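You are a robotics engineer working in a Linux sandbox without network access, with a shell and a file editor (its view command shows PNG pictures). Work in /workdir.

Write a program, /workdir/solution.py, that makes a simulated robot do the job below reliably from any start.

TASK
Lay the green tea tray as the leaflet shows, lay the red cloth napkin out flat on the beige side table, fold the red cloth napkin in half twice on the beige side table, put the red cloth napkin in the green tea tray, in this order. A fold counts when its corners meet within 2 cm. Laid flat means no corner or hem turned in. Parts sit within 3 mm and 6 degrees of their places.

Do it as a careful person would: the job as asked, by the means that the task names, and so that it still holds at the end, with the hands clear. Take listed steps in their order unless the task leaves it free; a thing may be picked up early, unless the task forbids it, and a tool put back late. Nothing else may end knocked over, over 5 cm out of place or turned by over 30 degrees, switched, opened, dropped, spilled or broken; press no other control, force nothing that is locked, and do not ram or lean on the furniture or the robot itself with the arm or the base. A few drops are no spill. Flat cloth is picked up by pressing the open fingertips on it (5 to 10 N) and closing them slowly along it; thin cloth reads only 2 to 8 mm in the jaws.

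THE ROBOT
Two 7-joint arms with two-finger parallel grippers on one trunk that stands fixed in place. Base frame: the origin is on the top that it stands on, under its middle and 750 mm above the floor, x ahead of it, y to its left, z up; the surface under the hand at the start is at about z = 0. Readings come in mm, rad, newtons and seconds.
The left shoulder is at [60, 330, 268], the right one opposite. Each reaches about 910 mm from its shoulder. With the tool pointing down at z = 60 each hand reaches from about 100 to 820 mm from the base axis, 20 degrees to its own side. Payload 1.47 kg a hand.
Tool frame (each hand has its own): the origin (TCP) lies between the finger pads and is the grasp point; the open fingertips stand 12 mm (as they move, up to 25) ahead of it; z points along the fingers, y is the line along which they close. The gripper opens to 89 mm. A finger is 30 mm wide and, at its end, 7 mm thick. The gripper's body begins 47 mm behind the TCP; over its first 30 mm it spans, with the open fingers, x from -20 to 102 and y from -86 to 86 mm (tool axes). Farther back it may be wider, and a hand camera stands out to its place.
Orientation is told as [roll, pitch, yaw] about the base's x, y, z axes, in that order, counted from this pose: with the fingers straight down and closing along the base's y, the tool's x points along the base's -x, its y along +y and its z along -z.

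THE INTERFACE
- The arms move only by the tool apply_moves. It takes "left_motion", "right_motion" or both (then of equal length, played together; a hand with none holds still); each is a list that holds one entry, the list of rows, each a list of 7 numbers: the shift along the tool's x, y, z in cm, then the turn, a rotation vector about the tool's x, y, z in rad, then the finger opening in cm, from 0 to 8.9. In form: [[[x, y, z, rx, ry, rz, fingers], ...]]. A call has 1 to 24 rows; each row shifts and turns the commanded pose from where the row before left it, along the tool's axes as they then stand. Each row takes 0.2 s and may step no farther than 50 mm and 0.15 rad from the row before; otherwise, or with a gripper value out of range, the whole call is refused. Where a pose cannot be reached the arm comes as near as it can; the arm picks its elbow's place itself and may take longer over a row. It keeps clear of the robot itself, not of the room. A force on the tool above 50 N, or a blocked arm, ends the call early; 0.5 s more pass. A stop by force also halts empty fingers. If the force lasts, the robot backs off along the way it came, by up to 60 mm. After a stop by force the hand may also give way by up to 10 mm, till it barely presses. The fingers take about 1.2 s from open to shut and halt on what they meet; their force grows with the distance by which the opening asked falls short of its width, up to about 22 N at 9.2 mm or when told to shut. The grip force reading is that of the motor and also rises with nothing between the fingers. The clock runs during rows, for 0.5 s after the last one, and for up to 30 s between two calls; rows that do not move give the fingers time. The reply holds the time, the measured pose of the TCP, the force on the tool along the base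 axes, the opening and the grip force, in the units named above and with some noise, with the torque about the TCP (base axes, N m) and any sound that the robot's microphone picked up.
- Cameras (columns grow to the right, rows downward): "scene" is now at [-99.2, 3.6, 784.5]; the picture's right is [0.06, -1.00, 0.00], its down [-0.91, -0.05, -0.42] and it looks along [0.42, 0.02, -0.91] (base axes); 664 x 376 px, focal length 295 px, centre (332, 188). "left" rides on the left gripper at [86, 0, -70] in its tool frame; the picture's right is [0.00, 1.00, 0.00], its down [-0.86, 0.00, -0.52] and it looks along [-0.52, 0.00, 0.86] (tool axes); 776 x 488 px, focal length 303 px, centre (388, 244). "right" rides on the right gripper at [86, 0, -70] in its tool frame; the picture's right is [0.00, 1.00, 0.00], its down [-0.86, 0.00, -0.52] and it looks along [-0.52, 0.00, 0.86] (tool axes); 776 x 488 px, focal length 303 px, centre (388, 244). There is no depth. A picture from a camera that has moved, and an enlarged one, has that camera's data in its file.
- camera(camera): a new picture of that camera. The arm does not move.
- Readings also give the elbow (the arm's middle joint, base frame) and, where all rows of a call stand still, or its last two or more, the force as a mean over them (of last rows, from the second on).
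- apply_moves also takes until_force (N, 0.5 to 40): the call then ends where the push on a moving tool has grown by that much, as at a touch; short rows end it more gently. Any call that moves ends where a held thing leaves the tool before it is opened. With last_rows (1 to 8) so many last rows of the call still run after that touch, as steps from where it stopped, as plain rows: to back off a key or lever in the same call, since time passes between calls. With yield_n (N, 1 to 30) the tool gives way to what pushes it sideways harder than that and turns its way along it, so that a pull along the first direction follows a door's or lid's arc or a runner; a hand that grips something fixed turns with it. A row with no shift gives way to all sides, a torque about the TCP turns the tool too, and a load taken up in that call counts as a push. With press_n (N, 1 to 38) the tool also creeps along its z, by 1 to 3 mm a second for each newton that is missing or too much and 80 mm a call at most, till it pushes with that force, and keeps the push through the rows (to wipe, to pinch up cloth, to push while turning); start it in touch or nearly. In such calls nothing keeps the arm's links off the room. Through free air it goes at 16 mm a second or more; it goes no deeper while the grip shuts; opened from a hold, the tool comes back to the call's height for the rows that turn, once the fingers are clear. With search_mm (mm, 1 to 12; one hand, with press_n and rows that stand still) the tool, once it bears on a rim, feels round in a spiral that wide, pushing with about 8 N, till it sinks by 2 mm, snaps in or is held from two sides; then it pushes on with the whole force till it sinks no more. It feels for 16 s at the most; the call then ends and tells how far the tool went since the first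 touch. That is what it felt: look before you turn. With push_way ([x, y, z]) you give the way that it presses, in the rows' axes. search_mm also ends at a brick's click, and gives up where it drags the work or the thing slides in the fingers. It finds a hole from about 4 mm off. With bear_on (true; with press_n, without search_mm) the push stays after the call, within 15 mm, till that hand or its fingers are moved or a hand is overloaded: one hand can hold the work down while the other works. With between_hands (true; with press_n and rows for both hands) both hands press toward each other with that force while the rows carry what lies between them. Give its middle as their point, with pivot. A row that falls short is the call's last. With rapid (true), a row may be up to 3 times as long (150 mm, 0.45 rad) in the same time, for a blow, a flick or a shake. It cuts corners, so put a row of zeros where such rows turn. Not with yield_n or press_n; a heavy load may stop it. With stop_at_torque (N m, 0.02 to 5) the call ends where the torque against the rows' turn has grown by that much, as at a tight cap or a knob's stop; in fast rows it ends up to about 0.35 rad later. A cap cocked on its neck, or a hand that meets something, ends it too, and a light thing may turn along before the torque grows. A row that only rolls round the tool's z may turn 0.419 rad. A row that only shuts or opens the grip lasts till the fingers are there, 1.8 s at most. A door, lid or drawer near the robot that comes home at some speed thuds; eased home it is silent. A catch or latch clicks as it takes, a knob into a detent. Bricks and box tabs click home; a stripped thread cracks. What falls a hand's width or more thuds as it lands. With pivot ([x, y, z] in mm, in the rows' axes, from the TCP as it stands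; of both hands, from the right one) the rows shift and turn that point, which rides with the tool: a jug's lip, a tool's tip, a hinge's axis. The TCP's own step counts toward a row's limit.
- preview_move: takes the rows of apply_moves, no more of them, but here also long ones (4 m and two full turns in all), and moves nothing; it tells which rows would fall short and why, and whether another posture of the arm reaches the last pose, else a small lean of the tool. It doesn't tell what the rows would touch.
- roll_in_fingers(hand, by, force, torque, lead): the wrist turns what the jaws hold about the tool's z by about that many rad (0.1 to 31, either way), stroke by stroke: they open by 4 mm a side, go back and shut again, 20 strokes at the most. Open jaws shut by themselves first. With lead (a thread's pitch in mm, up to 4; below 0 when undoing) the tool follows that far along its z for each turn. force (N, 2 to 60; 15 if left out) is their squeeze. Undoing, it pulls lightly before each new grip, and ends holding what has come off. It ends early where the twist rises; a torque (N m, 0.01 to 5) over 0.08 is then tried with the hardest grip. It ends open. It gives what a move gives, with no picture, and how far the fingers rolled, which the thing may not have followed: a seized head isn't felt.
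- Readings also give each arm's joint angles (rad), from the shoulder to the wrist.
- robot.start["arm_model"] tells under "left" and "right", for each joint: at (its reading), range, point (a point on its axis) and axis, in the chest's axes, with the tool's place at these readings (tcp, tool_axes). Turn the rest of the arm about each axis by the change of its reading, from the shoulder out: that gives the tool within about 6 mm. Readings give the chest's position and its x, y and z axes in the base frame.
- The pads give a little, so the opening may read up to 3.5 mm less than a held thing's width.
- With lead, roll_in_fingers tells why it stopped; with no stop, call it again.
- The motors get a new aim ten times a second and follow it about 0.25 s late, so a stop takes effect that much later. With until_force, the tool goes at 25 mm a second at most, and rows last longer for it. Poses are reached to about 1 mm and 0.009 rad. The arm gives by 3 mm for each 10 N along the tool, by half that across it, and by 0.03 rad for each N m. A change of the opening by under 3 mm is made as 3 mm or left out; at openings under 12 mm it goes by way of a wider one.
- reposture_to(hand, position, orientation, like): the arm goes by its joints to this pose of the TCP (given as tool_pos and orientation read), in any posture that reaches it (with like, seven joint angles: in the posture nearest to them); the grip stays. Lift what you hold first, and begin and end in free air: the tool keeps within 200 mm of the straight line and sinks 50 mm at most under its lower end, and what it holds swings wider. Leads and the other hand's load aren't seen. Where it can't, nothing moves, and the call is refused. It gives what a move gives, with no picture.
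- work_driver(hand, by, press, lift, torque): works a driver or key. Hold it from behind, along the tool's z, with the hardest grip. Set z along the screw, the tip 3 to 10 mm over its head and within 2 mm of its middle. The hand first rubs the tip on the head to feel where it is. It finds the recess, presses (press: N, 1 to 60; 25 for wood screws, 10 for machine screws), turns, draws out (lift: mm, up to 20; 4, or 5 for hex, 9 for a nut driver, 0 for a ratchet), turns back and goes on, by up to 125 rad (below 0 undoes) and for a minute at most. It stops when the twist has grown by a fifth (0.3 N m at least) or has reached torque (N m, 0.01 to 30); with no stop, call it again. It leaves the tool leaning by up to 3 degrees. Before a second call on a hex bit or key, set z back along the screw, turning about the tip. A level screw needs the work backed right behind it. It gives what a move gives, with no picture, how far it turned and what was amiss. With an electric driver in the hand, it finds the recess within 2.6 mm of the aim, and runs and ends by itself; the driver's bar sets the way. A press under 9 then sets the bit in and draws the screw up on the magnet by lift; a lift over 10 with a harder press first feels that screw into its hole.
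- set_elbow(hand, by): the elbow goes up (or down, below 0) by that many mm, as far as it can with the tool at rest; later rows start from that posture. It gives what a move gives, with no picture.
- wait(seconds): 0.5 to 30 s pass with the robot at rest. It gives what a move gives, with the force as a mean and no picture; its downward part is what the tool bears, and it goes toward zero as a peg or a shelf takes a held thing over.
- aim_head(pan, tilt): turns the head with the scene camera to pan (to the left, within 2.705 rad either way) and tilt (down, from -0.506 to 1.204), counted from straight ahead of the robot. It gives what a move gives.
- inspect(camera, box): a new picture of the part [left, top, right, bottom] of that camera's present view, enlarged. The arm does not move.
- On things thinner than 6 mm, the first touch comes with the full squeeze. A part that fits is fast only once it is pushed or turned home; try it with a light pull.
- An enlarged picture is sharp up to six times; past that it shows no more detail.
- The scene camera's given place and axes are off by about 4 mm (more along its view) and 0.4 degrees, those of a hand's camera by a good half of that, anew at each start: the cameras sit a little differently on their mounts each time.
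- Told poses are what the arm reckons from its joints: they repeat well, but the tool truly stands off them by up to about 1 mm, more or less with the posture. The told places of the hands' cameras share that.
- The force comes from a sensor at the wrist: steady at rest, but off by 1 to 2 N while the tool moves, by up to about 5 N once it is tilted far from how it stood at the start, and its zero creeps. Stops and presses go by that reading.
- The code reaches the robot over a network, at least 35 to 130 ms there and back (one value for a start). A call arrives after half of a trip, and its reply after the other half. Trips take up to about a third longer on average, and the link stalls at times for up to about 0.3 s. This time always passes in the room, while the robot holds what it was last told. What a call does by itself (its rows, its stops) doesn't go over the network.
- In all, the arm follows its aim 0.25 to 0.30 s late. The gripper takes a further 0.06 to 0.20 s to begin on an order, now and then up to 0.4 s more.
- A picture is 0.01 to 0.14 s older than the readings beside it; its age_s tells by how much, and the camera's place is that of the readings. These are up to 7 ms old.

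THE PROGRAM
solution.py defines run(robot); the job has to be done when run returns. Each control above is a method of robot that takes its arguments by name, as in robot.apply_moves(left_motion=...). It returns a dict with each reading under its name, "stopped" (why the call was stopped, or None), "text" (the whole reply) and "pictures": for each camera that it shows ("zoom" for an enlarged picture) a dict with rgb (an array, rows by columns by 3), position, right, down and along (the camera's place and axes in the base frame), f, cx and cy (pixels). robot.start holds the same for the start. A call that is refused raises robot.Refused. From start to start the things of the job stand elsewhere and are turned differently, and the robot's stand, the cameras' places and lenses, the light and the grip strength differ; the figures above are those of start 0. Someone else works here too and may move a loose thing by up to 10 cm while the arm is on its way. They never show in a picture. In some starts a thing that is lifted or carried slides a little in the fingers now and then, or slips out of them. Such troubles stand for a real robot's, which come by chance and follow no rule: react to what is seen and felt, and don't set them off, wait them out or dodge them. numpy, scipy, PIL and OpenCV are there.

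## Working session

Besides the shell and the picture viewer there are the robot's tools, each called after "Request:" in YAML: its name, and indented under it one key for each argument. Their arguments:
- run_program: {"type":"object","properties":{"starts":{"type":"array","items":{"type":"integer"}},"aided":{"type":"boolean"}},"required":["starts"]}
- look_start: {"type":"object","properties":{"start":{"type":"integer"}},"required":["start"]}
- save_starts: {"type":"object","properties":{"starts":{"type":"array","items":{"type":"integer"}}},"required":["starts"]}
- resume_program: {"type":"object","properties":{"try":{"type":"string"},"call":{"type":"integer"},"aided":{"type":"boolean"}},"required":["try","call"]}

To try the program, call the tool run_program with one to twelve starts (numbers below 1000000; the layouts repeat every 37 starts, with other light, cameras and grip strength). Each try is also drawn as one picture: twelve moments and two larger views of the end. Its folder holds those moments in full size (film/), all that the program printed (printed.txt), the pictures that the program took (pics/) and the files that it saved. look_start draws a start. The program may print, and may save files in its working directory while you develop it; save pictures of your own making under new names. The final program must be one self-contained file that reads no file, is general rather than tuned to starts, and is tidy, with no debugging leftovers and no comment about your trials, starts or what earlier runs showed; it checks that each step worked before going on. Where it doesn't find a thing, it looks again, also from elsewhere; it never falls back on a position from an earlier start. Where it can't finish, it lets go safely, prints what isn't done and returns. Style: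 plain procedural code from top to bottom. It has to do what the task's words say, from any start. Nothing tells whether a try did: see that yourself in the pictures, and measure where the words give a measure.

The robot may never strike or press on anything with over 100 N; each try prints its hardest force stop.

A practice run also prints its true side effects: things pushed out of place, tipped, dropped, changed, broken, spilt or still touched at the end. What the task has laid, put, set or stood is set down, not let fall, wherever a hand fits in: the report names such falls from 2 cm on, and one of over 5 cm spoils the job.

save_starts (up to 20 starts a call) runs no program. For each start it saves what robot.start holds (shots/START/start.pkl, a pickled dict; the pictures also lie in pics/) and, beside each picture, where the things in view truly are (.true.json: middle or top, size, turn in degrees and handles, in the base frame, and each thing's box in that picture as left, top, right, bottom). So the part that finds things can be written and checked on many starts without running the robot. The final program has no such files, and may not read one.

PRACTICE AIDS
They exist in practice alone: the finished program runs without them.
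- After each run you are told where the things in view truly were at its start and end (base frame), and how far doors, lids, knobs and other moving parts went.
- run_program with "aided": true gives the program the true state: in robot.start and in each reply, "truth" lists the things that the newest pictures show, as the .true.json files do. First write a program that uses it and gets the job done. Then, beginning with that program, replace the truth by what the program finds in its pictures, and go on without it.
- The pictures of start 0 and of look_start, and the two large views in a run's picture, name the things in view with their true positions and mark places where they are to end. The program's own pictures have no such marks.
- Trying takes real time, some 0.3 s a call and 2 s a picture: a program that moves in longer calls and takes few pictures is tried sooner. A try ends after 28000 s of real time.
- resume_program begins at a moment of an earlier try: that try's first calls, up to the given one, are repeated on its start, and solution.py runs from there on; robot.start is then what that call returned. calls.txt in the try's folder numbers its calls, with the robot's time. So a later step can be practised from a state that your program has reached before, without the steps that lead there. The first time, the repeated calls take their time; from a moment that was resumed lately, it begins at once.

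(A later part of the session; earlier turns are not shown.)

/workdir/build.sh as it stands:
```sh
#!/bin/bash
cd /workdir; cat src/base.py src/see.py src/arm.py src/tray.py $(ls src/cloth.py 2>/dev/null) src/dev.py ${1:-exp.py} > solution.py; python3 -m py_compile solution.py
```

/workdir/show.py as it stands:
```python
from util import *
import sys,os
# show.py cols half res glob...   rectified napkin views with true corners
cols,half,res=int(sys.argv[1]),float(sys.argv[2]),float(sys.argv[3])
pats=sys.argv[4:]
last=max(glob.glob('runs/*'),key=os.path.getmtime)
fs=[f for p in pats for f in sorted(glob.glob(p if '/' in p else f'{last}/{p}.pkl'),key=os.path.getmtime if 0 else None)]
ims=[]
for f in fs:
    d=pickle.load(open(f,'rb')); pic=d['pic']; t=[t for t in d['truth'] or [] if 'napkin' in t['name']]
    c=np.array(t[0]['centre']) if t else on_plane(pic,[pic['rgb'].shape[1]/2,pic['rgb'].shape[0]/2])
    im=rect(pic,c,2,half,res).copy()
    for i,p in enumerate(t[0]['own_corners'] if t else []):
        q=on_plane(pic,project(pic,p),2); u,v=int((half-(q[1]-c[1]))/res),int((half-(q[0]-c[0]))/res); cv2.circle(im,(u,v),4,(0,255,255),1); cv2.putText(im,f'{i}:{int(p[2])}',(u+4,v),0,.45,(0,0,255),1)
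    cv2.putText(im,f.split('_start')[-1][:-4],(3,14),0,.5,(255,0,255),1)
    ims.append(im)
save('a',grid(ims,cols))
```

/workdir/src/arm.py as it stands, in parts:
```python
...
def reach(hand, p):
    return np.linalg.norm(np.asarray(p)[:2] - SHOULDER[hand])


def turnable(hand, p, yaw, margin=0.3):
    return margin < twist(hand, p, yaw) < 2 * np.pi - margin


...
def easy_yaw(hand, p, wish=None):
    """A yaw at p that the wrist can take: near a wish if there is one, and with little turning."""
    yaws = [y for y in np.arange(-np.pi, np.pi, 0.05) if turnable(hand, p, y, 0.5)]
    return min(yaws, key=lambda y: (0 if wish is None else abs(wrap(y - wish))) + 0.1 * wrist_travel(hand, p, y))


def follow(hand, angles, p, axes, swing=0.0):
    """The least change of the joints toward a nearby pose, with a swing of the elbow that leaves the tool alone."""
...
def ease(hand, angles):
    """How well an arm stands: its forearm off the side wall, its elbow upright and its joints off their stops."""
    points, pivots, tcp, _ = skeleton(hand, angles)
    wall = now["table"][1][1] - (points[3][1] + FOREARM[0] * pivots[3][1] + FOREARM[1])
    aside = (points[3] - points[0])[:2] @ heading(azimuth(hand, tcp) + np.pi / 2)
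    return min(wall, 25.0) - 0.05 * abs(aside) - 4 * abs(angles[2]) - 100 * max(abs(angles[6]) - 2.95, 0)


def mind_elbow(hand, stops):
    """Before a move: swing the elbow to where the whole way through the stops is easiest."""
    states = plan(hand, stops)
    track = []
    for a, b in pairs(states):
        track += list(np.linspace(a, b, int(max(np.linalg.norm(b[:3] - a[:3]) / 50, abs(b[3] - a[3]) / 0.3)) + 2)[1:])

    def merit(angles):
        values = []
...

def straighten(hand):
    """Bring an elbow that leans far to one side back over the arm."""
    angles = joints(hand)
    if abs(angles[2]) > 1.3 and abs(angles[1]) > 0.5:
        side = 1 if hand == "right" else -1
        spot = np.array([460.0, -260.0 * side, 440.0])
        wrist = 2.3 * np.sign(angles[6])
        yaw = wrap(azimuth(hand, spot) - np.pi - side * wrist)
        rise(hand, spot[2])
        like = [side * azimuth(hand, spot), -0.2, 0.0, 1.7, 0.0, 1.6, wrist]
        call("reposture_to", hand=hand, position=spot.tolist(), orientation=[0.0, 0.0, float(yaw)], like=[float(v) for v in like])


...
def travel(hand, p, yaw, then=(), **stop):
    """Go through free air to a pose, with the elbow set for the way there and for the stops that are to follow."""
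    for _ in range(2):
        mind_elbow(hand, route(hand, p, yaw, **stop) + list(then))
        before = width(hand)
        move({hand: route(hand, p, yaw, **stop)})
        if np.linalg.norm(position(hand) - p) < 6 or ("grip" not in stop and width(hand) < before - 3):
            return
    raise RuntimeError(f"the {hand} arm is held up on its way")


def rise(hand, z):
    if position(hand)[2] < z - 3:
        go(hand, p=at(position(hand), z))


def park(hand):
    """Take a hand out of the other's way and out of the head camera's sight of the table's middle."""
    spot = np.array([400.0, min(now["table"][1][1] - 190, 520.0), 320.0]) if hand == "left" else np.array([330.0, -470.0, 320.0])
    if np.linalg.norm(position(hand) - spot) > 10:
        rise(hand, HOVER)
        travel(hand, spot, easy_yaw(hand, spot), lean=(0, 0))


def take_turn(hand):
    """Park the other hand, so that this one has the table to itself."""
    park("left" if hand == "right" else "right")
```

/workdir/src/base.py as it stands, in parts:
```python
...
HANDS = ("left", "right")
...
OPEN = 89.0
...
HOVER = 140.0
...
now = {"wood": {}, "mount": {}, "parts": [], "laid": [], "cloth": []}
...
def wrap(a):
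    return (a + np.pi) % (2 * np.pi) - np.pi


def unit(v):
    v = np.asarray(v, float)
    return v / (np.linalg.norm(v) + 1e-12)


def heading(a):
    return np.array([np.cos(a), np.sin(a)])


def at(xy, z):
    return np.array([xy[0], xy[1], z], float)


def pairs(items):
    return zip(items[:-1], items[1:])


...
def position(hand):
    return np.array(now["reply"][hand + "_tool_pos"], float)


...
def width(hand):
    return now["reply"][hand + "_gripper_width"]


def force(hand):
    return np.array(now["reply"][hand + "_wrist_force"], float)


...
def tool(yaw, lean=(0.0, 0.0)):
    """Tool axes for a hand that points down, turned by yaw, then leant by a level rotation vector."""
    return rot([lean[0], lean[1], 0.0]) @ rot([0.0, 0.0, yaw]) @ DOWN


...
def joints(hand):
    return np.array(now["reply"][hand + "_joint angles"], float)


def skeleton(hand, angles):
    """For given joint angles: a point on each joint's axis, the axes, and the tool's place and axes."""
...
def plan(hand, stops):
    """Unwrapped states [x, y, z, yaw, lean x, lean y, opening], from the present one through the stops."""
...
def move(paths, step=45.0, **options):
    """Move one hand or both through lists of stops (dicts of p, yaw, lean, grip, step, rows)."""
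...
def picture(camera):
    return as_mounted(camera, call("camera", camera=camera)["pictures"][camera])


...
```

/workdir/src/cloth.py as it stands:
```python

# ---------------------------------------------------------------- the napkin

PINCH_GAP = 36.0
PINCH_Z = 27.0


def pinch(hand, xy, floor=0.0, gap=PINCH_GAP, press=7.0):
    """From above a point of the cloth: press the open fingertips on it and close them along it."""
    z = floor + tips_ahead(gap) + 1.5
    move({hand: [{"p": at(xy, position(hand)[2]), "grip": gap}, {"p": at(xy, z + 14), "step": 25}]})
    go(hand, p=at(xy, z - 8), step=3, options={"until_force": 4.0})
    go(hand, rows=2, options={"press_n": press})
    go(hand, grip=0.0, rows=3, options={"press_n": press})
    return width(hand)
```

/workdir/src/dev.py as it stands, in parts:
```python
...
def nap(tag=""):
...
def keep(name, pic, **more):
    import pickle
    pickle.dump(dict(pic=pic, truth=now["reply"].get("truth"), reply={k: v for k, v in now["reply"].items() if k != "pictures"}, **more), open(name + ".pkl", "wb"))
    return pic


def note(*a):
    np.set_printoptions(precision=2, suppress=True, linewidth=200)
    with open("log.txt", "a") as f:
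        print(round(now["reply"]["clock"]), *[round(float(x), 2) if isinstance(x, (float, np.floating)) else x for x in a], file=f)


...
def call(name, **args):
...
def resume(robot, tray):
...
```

View /workdir/v/a.png

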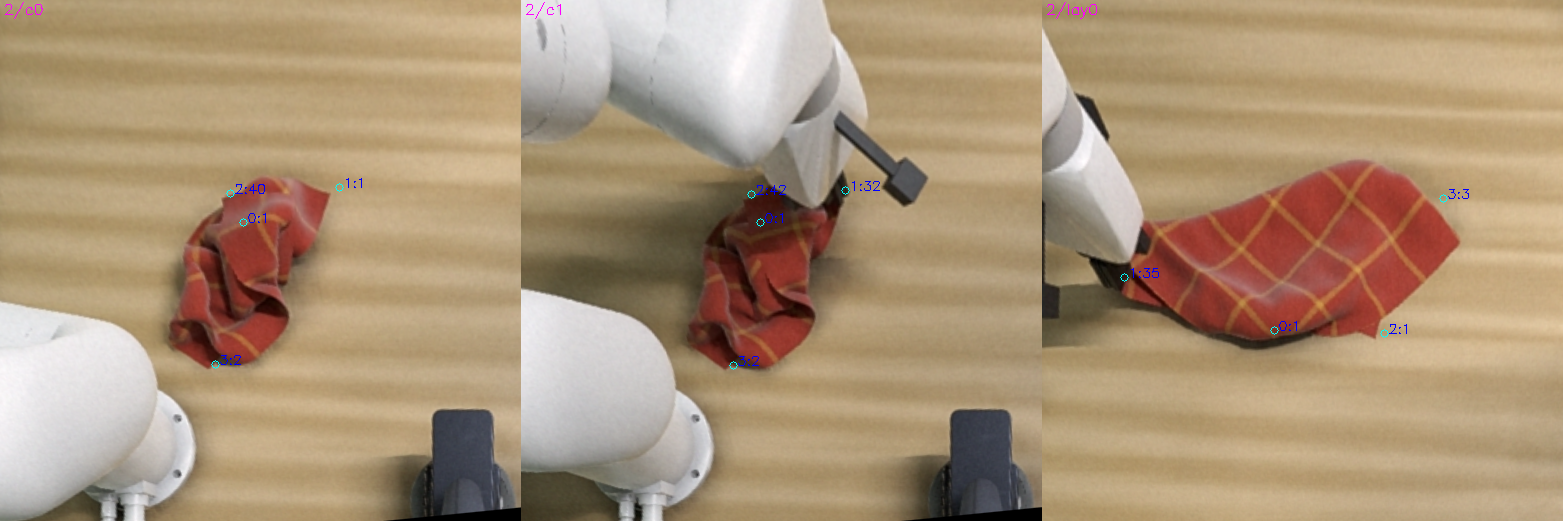

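```bash
cd /workdir && ls runs/014_start2/pics/*.png runs/014_start2/film; python3 - <<'E'
import cv2,glob,numpy as np
fs=sorted(glob.glob('/workdir/runs/014_start2/pics/*scene.png'))
ims=[cv2.resize(cv2.imread(f)[0:260,150:500],None,fx=2.4,fy=2.4,interpolation=cv2.INTER_CUBIC) for f in fs[-2:]]
cv2.imwrite('/workdir/v/a.png',np.hstack(ims))
E
```

```text
runs/014_start2/pics/276_right.png
runs/014_start2/pics/279_scene.png
runs/014_start2/pics/280_zoom.png
runs/014_start2/pics/288_scene.png
runs/014_start2/pics/289_zoom.png
runs/014_start2/pics/293_scene.png
runs/014_start2/pics/295_scene.png
runs/014_start2/pics/296_zoom.png

runs/014_start2/film:
00_355s.png
01_355s.png
02_358s.png
03_358s.png
04_374s.png
05_374s.png
06_380s.png
07_380s.png
08_385s.png
09_385s.png
10_391s.png
11_391s.png
```

View /workdir/v/a.png

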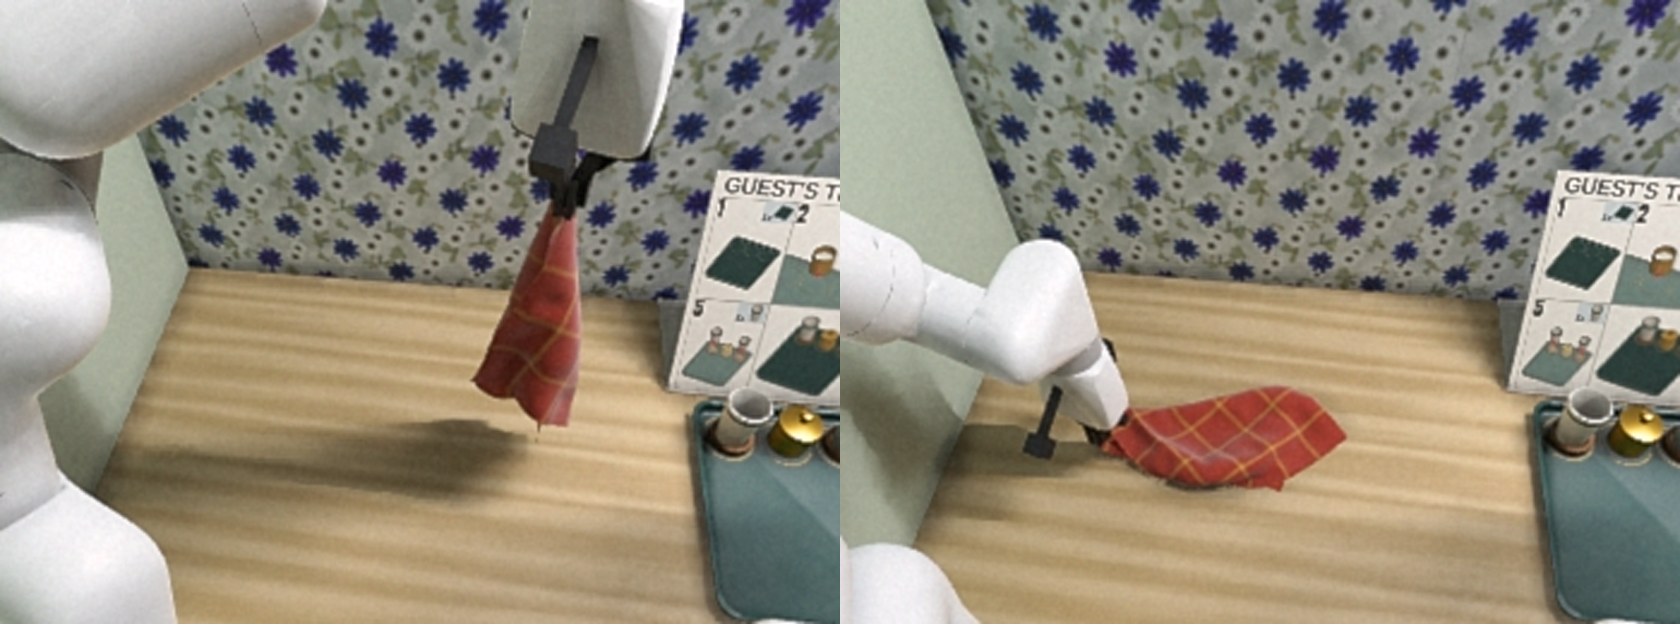

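```bash
cd /workdir
python3 - <<'E'
s=open('/workdir/src/arm.py').read()
a=s.index('def mind_elbow'); b=s.index('def straighten')
s=s[:a]+'''def mind_elbow(hand, stops, enough=20.0, sway=None):
    """Before a move: swing the elbow to where the whole way through the stops is easiest. Returns whether it did."""
    track = []
    for a, b in pairs(plan(hand, stops)):
        track += list(np.linspace(a, b, int(max(np.linalg.norm(b[:3] - a[:3]) / 50, abs(b[3] - a[3]) / 0.3)) + 2)[1:])

    def merit(angles):
        values = []
        for s in track:
            angles = follow(hand, angles, s[:3], tool(s[3], s[4:6]))
            values.append(ease(hand, angles))
        return min(values)

    start = joints(hand)
    _, _, p, axes = skeleton(hand, start)
    sway = sway or 4 + 0.15 * max(p[2] - 80, 0)
    choices = [(merit(start) + 4, None)]
    for swing in (-0.2, 0.2) if choices[0][0] < enough + 4 else ():
        angles = start
        for k in range(1, 9):
            angles = follow(hand, follow(hand, angles, p, axes, swing), p, axes)
            if np.linalg.norm(skeleton(hand, (start + angles) / 2)[2] - p) > sway or ease(hand, angles) < min(ease(hand, start), 5):
                break
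            choices.append((merit(angles) - 0.2 * k, angles))
    angles = max(choices, key=lambda c: c[0])[1]
    note("elbow", hand, choices[0][0] - 4, max(c[0] for c in choices), position(hand), start, angles) if angles is not None or choices[0][0] < 12 else 0
    if angles is not None:
        call("reposture_to", hand=hand, position=position(hand).tolist(), orientation=now["reply"][hand + "_orientation"], like=angles.tolist())
    return angles is not None


def glide(paths, step=35.0):
    """Move one hand or both stop by stop, setting an elbow anew where the next stretch asks for it."""
    for k in range(len(next(iter(paths.values())))):
        for hand, stops in paths.items():
            for _ in range(3):
                if not mind_elbow(hand, stops[k:k + 2], enough=10.0, sway=5.0):
                    break
        if move({hand: stops[k:k + 1] for hand, stops in paths.items()}, step)["stopped"]:
            return False
    return True


'''+s[b:]
s=s.replace('''def turnable(''','''def reach_at(z):
    """How far from its shoulder a hand that points down reaches at a height."""
    return 76.0 + np.sqrt(649.0 ** 2 - (z - 21.0) ** 2)


def turnable(''')
s=s.replace('''    for _ in range(2):
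        mind_elbow(hand, route''','''    stop.setdefault("lean", (0.0, 0.0))
    for _ in range(2):
        mind_elbow(hand, route''')
s=s.replace("travel(hand, spot, easy_yaw(hand, spot), lean=(0, 0))","travel(hand, spot, easy_yaw(hand, spot))")
open('/workdir/src/arm.py','w').write(s)
E
cat >> src/cloth.py <<'E'


def overview(centre):
    """A picture by the left hand's camera from high above a point."""
    take_turn("left")
    rise("left", HOVER)
    spot = np.array([np.clip(centre[0], 390, 480), min(centre[1] + 25, now["table"][1][1] - 190), 320.0])
    travel("left", spot, -np.pi / 2, lean=(0.35, 0.0), grip=OPEN)
    return picture("left")


def release(hands, gap=40.0):
    move({h: [{"grip": gap, "rows": 2}] for h in hands})
    move({h: [{"p": position(h) + [0, 0, 25], "step": 10}, {"p": at(position(h), HOVER)}] for h in hands})


def stretch(most):
    """Draw the hands apart until the cloth between them is taut; returns how far apart they then are."""
    left, right = position("left"), position("right")
    way, span = unit(left - right), np.linalg.norm(left - right)
    more = way * (most - span) / 2
    move({"left": [{"p": left + more}], "right": [{"p": right - more}]}, 5.0, until_force=2.5)
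    return np.linalg.norm(position("left") - position("right"))
E
cat > exp.py <<'E'


def look(name, c=(400, 66)):
    keep(name, overview(c))
    return nap(name)


def peek(name):
    keep(name, picture("scene"))
    return nap(name)


def two(name, points, yaws, s, span=None):
    """pinch, hang, stretch, lay (s=+1 away from the robot)"""
    for h in HANDS:
        rise(h, 120)
        travel(h, at(points[h], 120), yaws[h], then=[{"p": at(points[h], 27)}])
    for h in HANDS:
        print("pinch", h, pinch(h, points[h]))
    d = points["left"] - points["right"]
    turn = wrap(np.pi / 2 - np.arctan2(d[1], d[0]))
    half = np.linalg.norm(d) / 2
    cx, cy = 410, 60
    x0 = cx - s * 170
    glide({h: [{"p": at(points[h], 180)}, {"p": [(x0 + points[h][0]) / 2, cy + k * half, 300], "turn": turn}, {"p": [x0, cy + k * half, 365]}] for h, k in zip(HANDS, (1, -1))})
    peek(name + "_hang")
    L = stretch(400)
    print("taut", L, force("left"), force("right"), width("left"), width("right"), now["reply"]["stopped"])
    peek(name + "_taut")
    half = L / 2 - 4
    glide({h: [{"p": [cx + s * x, cy + k * half, z]} for x, z in ((-170, 320), (-100, 255), (0, 150), (100, 60), (140, 32))] for h, k in zip(HANDS, (1, -1))}, 25)
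    peek(name + "_laid")
    release(HANDS)
    return look(name)


def run(robot):
    resume(robot, (372, -434))
    call("aim_head", pan=0.1, tilt=1.0)
    c = look("a0", (250, 220))
    a = c[1]
    inward = heading(np.radians(150))
    xy = a[:2] + 20 * inward
    yaw = np.arctan2(inward[1], inward[0]) - np.pi / 2
    travel("left", at(xy, 120), yaw, then=[{"p": at(xy, 27)}, {"p": at(xy, 470)}])
    print("pinch", pinch("left", xy), now["reply"]["clock"])
    glide({"left": [{"p": at(xy, 150)}, {"p": [350, 40, 300]}, {"p": [390, -60, 450]}, {"p": [390, -70, 410]}, {"p": [400, 50, 310]}, {"p": [400, 170, 190]}, {"p": [400, 290, 40]}]})
    release(["left"])
    c = look("a1")
    mid = c.mean(0)
    pts = {"left": c[1][:2] + 20 * unit(mid - c[1])[:2], "right": c[2][:2] + 20 * unit(mid - c[2])[:2]}
    c = two("a2", pts, {"left": -2.6, "right": -1.0}, 1)
    print(now["reply"]["clock"])
E
./build.sh
```

```text
(no output)
```

Request:
resume_program:
  try: "runs/012_start2"
  call: 237
  aided: true

```text
start 2: the program ran to its end; ended at 457 s after 52 calls; force stops 0; side effects: none; picture: runs/015_start2/film.png
truly, at the start (base frame, mm): wooden cup holder middle [394.0, 416.0, 8.0], turned -95.0 degrees; white tea beaker middle [663.0, 183.0, 38.0], turned -81.0 degrees; wooden cup holder middle [434.0, 253.0, 8.0], turned -144.0 degrees; white tea beaker middle [650.0, 344.0, 38.0], turned 70.0 degrees; brass sugar pot middle [401.0, 145.0, 24.0], turned -94.0 degrees; sugar pot lid middle [567.0, 171.0, 15.0], turned -111.0 degrees; red cloth napkin middle [244.0, 211.0, 25.0], its own corners [[282.0, 228.0, 1.0], [317.0, 132.0, 1.0], [291.0, 229.0, 40.0], [139.0, 255.0, 2.0]], 19% lying open; beige side table top [347.0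, -104.0, 0.0], turned -90.0 degrees; tea tray top [372.0, -434.0, 4.0], turned -90.0 degrees; green tea tray middle [372.0, -434.0, 10.0], turned -90.0 degrees
truly, at the end (base frame, mm): wooden cup holder middle [479.0, -356.0, 12.0], turned -35.0 degrees; white tea beaker middle [481.0, -513.0, 47.0], turned 13.0 degrees; wooden cup holder middle [480.0, -513.0, 12.0], turned -64.0 degrees; white tea beaker middle [480.0, -355.0, 47.0], turned 142.0 degrees; brass sugar pot middle [480.0, -434.0, 28.0], turned 172.0 degrees; sugar pot lid middle [480.0, -434.0, 60.0], turned 156.0 degrees; red cloth napkin middle [401.0, 282.0, 9.0], its own corners [[345.0, 148.0, 1.0], [549.0, 269.0, 31.0], [315.0, 198.0, 1.0], [283.0, 282.0, 1.0]], 44% lying open; beige side table top [347.0, -104.0, 0.0], turned -90.0 degrees; tea tray top [373.0, -434.0, 4.0], turned -90.0 degrees; green tea tray middle [373.0, -434.0, 10.0], turned -90.0 degrees; tea tray leaflet middle [649.0, -489.0, 133.0], turned -91.0 degrees
a0 nap [[282, 228, 1], [317, 132, 1], [291, 229, 40], [139, 255, 2]] top 75.0 open 0.19 {}
pinch 1.9 381.9
a1 nap [[329, 159, 1], [374, 328, 15], [369, 45, 1], [436, -16, 1]] top 43.0 open 0.35 {}
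pinch left 2.7
pinch right 0.0
a2_hang nap [[179, 171, 112], [247, 186, 354], [223, 146, 73], [294, 202, 1]] top 356.0 open 0.12 {}
taut 401.30042362300094 [ 0.2  0.2 -0.7] [0.3 0.2 0. ] 2.7 0.0 None
a2_taut nap [[195, 236, 105], [247, 265, 354], [240, 231, 71], [286, 259, 1]] top 355.0 open 0.12 {}
a2_laid nap [[341, 149, 1], [556, 262, 21], [312, 199, 1], [283, 282, 1]] top 42.0 open 0.43 {}
a2 nap [[345, 148, 1], [549, 269, 31], [315, 198, 1], [283, 282, 1]] top 39.0 open 0.44 {}
457.2
```

```bash
cd /workdir && cat runs/015_start2/log.txt | cut -c1-230; python3 show.py 3 260 0.9 a0 a1 a2
```

```text
365 elbow left 0.94 11.66 [389.8 246.  320. ] [-0.75 -0.72  0.9   2.16  0.19  1.49  1.55] [-0.86 -0.81  0.94  2.15  0.28  1.51  1.46]
443 elbow left 8.37 23.9 [410.4 257.3 150.3] [-0.17 -0.29  0.37  2.56  0.14  0.85  0.64] [ 0.23 -0.27 -0.03  2.56 -0.01  0.85  0.76]
```

View /workdir/v/a.png

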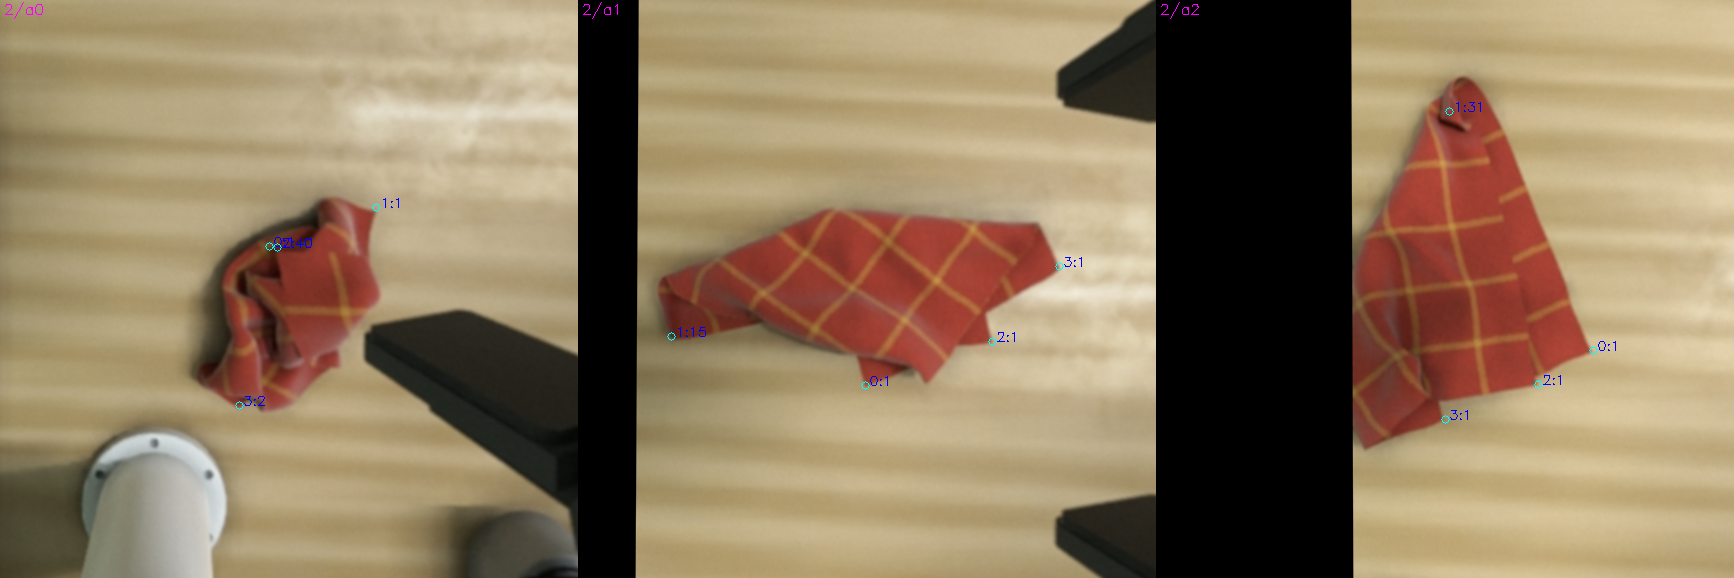

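```bash
cd /workdir && ls && cat build.sh && wc -l src/*.py && cat src/base.py
```

```text
__pycache__
build.sh
exp.py
kin.py
last.sh
leaf.py
mont.py
pics
runs
sheet.py
shots
show.py
side.sh
solution.py
src
start0
t1.py
t2.py
t3.py
t4.py
t5.py
t6.py
t7.py
t8.py
tl.py
util.py
v
#!/bin/bash
cd /workdir; cat src/base.py src/see.py src/arm.py src/tray.py $(ls src/cloth.py 2>/dev/null) src/dev.py ${1:-exp.py} > solution.py; python3 -m py_compile solution.py
  183 src/arm.py
  215 src/base.py
   38 src/cloth.py
   81 src/dev.py
  222 src/see.py
  304 src/tray.py
 1043 total
import time

import cv2
import numpy as np
from scipy import ndimage
from scipy.optimize import least_squares
from scipy.spatial.transform import Rotation

HANDS = ("left", "right")
SHOULDER = {"left": np.array([60.0, 330.0]), "right": np.array([60.0, -330.0])}
DOWN = np.diag([-1.0, 1.0, -1.0])
OPEN = 89.0
PARTS = {
    "pot": {"rims": ((27.0, 48.0), (25.0, 48.0)), "height": 48.0, "width": 54.0, "tips": 20.0, "sink": 0.0, "seat": 0.0},
    "lid": {"rims": ((28.0, 9.0),), "height": 30.0, "width": 16.0, "tips": 16.0, "sink": 7.0, "on": "pot", "seat": 41.0},
    "holder": {"rims": ((30.0, 15.0), (22.5, 15.0)), "height": 15.0, "width": 60.0, "tips": 8.5, "sink": 0.0, "seat": 0.0},
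    "beaker": {"rims": ((27.8, 76.0), (25.5, 76.0)), "height": 76.0, "width": 55.0, "tips": 50.0, "sink": 11.0, "on": "holder", "seat": 5.0},
}
RING = ((36.55, 0.0), (34.25, 0.0))
RING_PITCH = 78.9
SPOKE = np.linspace(-6.0, 6.0, 97)
RING_AHEAD = 107.5
TRAY = (157.5, 125.0)
TRAY_FLOOR = 4.0
FOREARM = (78.0, 48.0)
SETTING = (("pot", 1), ("lid", 1), ("holder", 0), ("holder", 2), ("beaker", 0), ("beaker", 2))
HOVER = 140.0
REACH = 670.0
now = {"wood": {}, "mount": {}, "parts": [], "laid": [], "cloth": []}


def rot(v):
    return Rotation.from_rotvec(v).as_matrix()


def rotvec(m):
    return Rotation.from_matrix(m).as_rotvec()


def wrap(a):
    return (a + np.pi) % (2 * np.pi) - np.pi


def unit(v):
    v = np.asarray(v, float)
    return v / (np.linalg.norm(v) + 1e-12)


def heading(a):
    return np.array([np.cos(a), np.sin(a)])


def at(xy, z):
    return np.array([xy[0], xy[1], z], float)


def pairs(items):
    return zip(items[:-1], items[1:])


def call(name, **args):
    reply = getattr(now["robot"], name)(**args)
    now["reply"] = {**now["reply"], **reply}
    return reply


def position(hand):
    return np.array(now["reply"][hand + "_tool_pos"], float)


def attitude(hand):
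    return Rotation.from_euler("xyz", now["reply"][hand + "_orientation"]).as_matrix() @ DOWN


def width(hand):
    return now["reply"][hand + "_gripper_width"]


def force(hand):
    return np.array(now["reply"][hand + "_wrist_force"], float)


def azimuth(hand, p):
    d = np.asarray(p)[:2] - SHOULDER[hand]
    return np.arctan2(d[1], d[0])


def tool(yaw, lean=(0.0, 0.0)):
    """Tool axes for a hand that points down, turned by yaw, then leant by a level rotation vector."""
    return rot([lean[0], lean[1], 0.0]) @ rot([0.0, 0.0, yaw]) @ DOWN


def yaw_and_lean(hand):
    r = attitude(hand)
    axis = np.cross([0.0, 0.0, -1.0], r[:, 2])
    lean = unit(axis) * np.arccos(np.clip(-r[2, 2], -1, 1))
    level = rot(-lean) @ r
    return np.arctan2(-level[1, 0], -level[0, 0]), lean[:2]


def twist(hand, p, yaw):
    """How far the wrist is from its stop: both 0 and 2 pi are out of range."""
    return (azimuth(hand, p) - yaw) % (2 * np.pi)


def joints(hand):
    return np.array(now["reply"][hand + "_joint angles"], float)


def skeleton(hand, angles):
    """For given joint angles: a point on each joint's axis, the axes, and the tool's place and axes."""
    model = now["arm"][hand]
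    turned, shift, points, axes = np.eye(3), np.zeros(3), [], []
    for point, axis, change in zip(model["point"], model["axis"], np.asarray(angles) - model["at"]):
        points.append(turned @ point + shift)
        axes.append(turned @ axis)
        turn = rot(unit(axes[-1]) * change)
        turned, shift = turn @ turned, turn @ (shift - points[-1]) + points[-1]
    return np.array(points) + now["chest"], np.array(axes), turned @ model["tcp"] + shift + now["chest"], turned @ model["tool_axes"]


def plan(hand, stops):
    """Unwrapped states [x, y, z, yaw, lean x, lean y, opening], from the present one through the stops."""
    p = position(hand)
    yaw, lean = yaw_and_lean(hand)
    wrist = now["reply"][hand + "_joint angles"][6]
    w = np.pi + (wrist if hand == "right" else -wrist)
    yaw = azimuth(hand, p) - w + wrap(yaw - azimuth(hand, p) + w)
    states = [np.array([*p, yaw, *lean, now["grip"][hand]])]
    for stop in stops:
        s = states[-1].copy()
        s[:3] = stop.get("p", s[:3])
        if "yaw" in stop:
            s[3] = azimuth(hand, s) - twist(hand, s, stop["yaw"])
        s[3] += stop.get("turn", 0.0)
        s[4:6] = stop.get("lean", s[4:6])
        s[6] = stop.get("grip", s[6])
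        states.append(s)
    return states


def rows_for(hand, states):
    rows = []
    for a, b in pairs(states):
        ra, rb = tool(a[3], a[4:6]), tool(b[3], b[4:6])
        rows.append([*(ra.T @ (b[:3] - a[:3]) / 10), *rotvec(ra.T @ rb), b[6] / 10])
    return [[float(v) for v in row] for row in rows]


def move(paths, step=45.0, **options):
    """Move one hand or both through lists of stops (dicts of p, yaw, lean, grip, step, rows)."""
    plans = {h: plan(h, stops) for h, stops in paths.items()}
    tracks = {h: [plans[h][0]] for h in plans}
    for k in range(max(len(s) for s in paths.values())):
        count = 1
        for h, stops in paths.items():
            if k < len(stops):
                d = plans[h][k + 1] - plans[h][k]
                turn = np.hypot(d[3], np.linalg.norm(d[4:6]))
                count = max(count, np.linalg.norm(d[:3]) / stops[k].get("step", step), turn / 0.14, stops[k].get("rows", 1))
        count = int(np.ceil(count - 1e-6))
        for h in plans:
            a, b = plans[h][min(k, len(paths[h]))], plans[h][min(k + 1, len(paths[h]))]
            tracks[h] += [a + (b - a) * (i + 1) / count for i in range(count)]
    rows = {h: rows_for(h, tracks[h]) for h in plans}
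    total = len(next(iter(rows.values())))
    for i in range(0, total, 24):
        reply = call("apply_moves", **{h + "_motion": [rows[h][i:i + 24]] for h in rows}, **options)
        for h in rows:
            now["grip"][h] = float(tracks[h][min(i + 24, total)][6])
        if reply["stopped"]:
            break
    return reply


def go(hand, step=45.0, options=None, **stop):
    return move({hand: [stop]}, step, **(options or {}))


def picture(camera):
    return as_mounted(camera, call("camera", camera=camera)["pictures"][camera])


def as_mounted(camera, pic):
    return remounted({**pic, "camera": camera}, now["mount"].get(camera, np.zeros(6)))


def project(pic, points):
    d = np.asarray(points, float) - pic["position"]
    depth = np.maximum(d @ pic["along"], 1e-3)
    return np.stack([pic["cx"] + pic["f"] * (d @ pic["right"]) / depth, pic["cy"] + pic["f"] * (d @ pic["down"]) / depth], -1)


def rays(pic, pixels):
    pixels = np.asarray(pixels, float)
    u, v = (pixels[..., :1] - pic["cx"]) / pic["f"], (pixels[..., 1:] - pic["cy"]) / pic["f"]
    return u * pic["right"] + v * pic["down"] + pic["along"]


def on_plane(pic, pixels, z=0.0):
    d = rays(pic, pixels)
    return pic["position"] + d * ((z - pic["position"][2]) / d[..., 2:])


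def zoom(camera, pic, points, margin=8):
    uv = project(pic, points)
    h, w = pic["rgb"].shape[:2]
    lo, hi = np.maximum(uv.min(0) - margin, 0), np.minimum(uv.max(0) + margin, [w, h])
    return as_mounted(camera, call("inspect", camera=camera, box=[int(v) for v in (*lo, *hi)])["pictures"]["zoom"])


def begin(robot):
    now.update(robot=robot, reply=robot.start, arm=robot.start["arm_model"], chest=np.array(robot.start["chest position"], float))
    now["grip"] = {h: OPEN if width(h) > 85 else (0.0 if robot.start[h + "_grip_force"] > 5 else width(h)) for h in HANDS}
```

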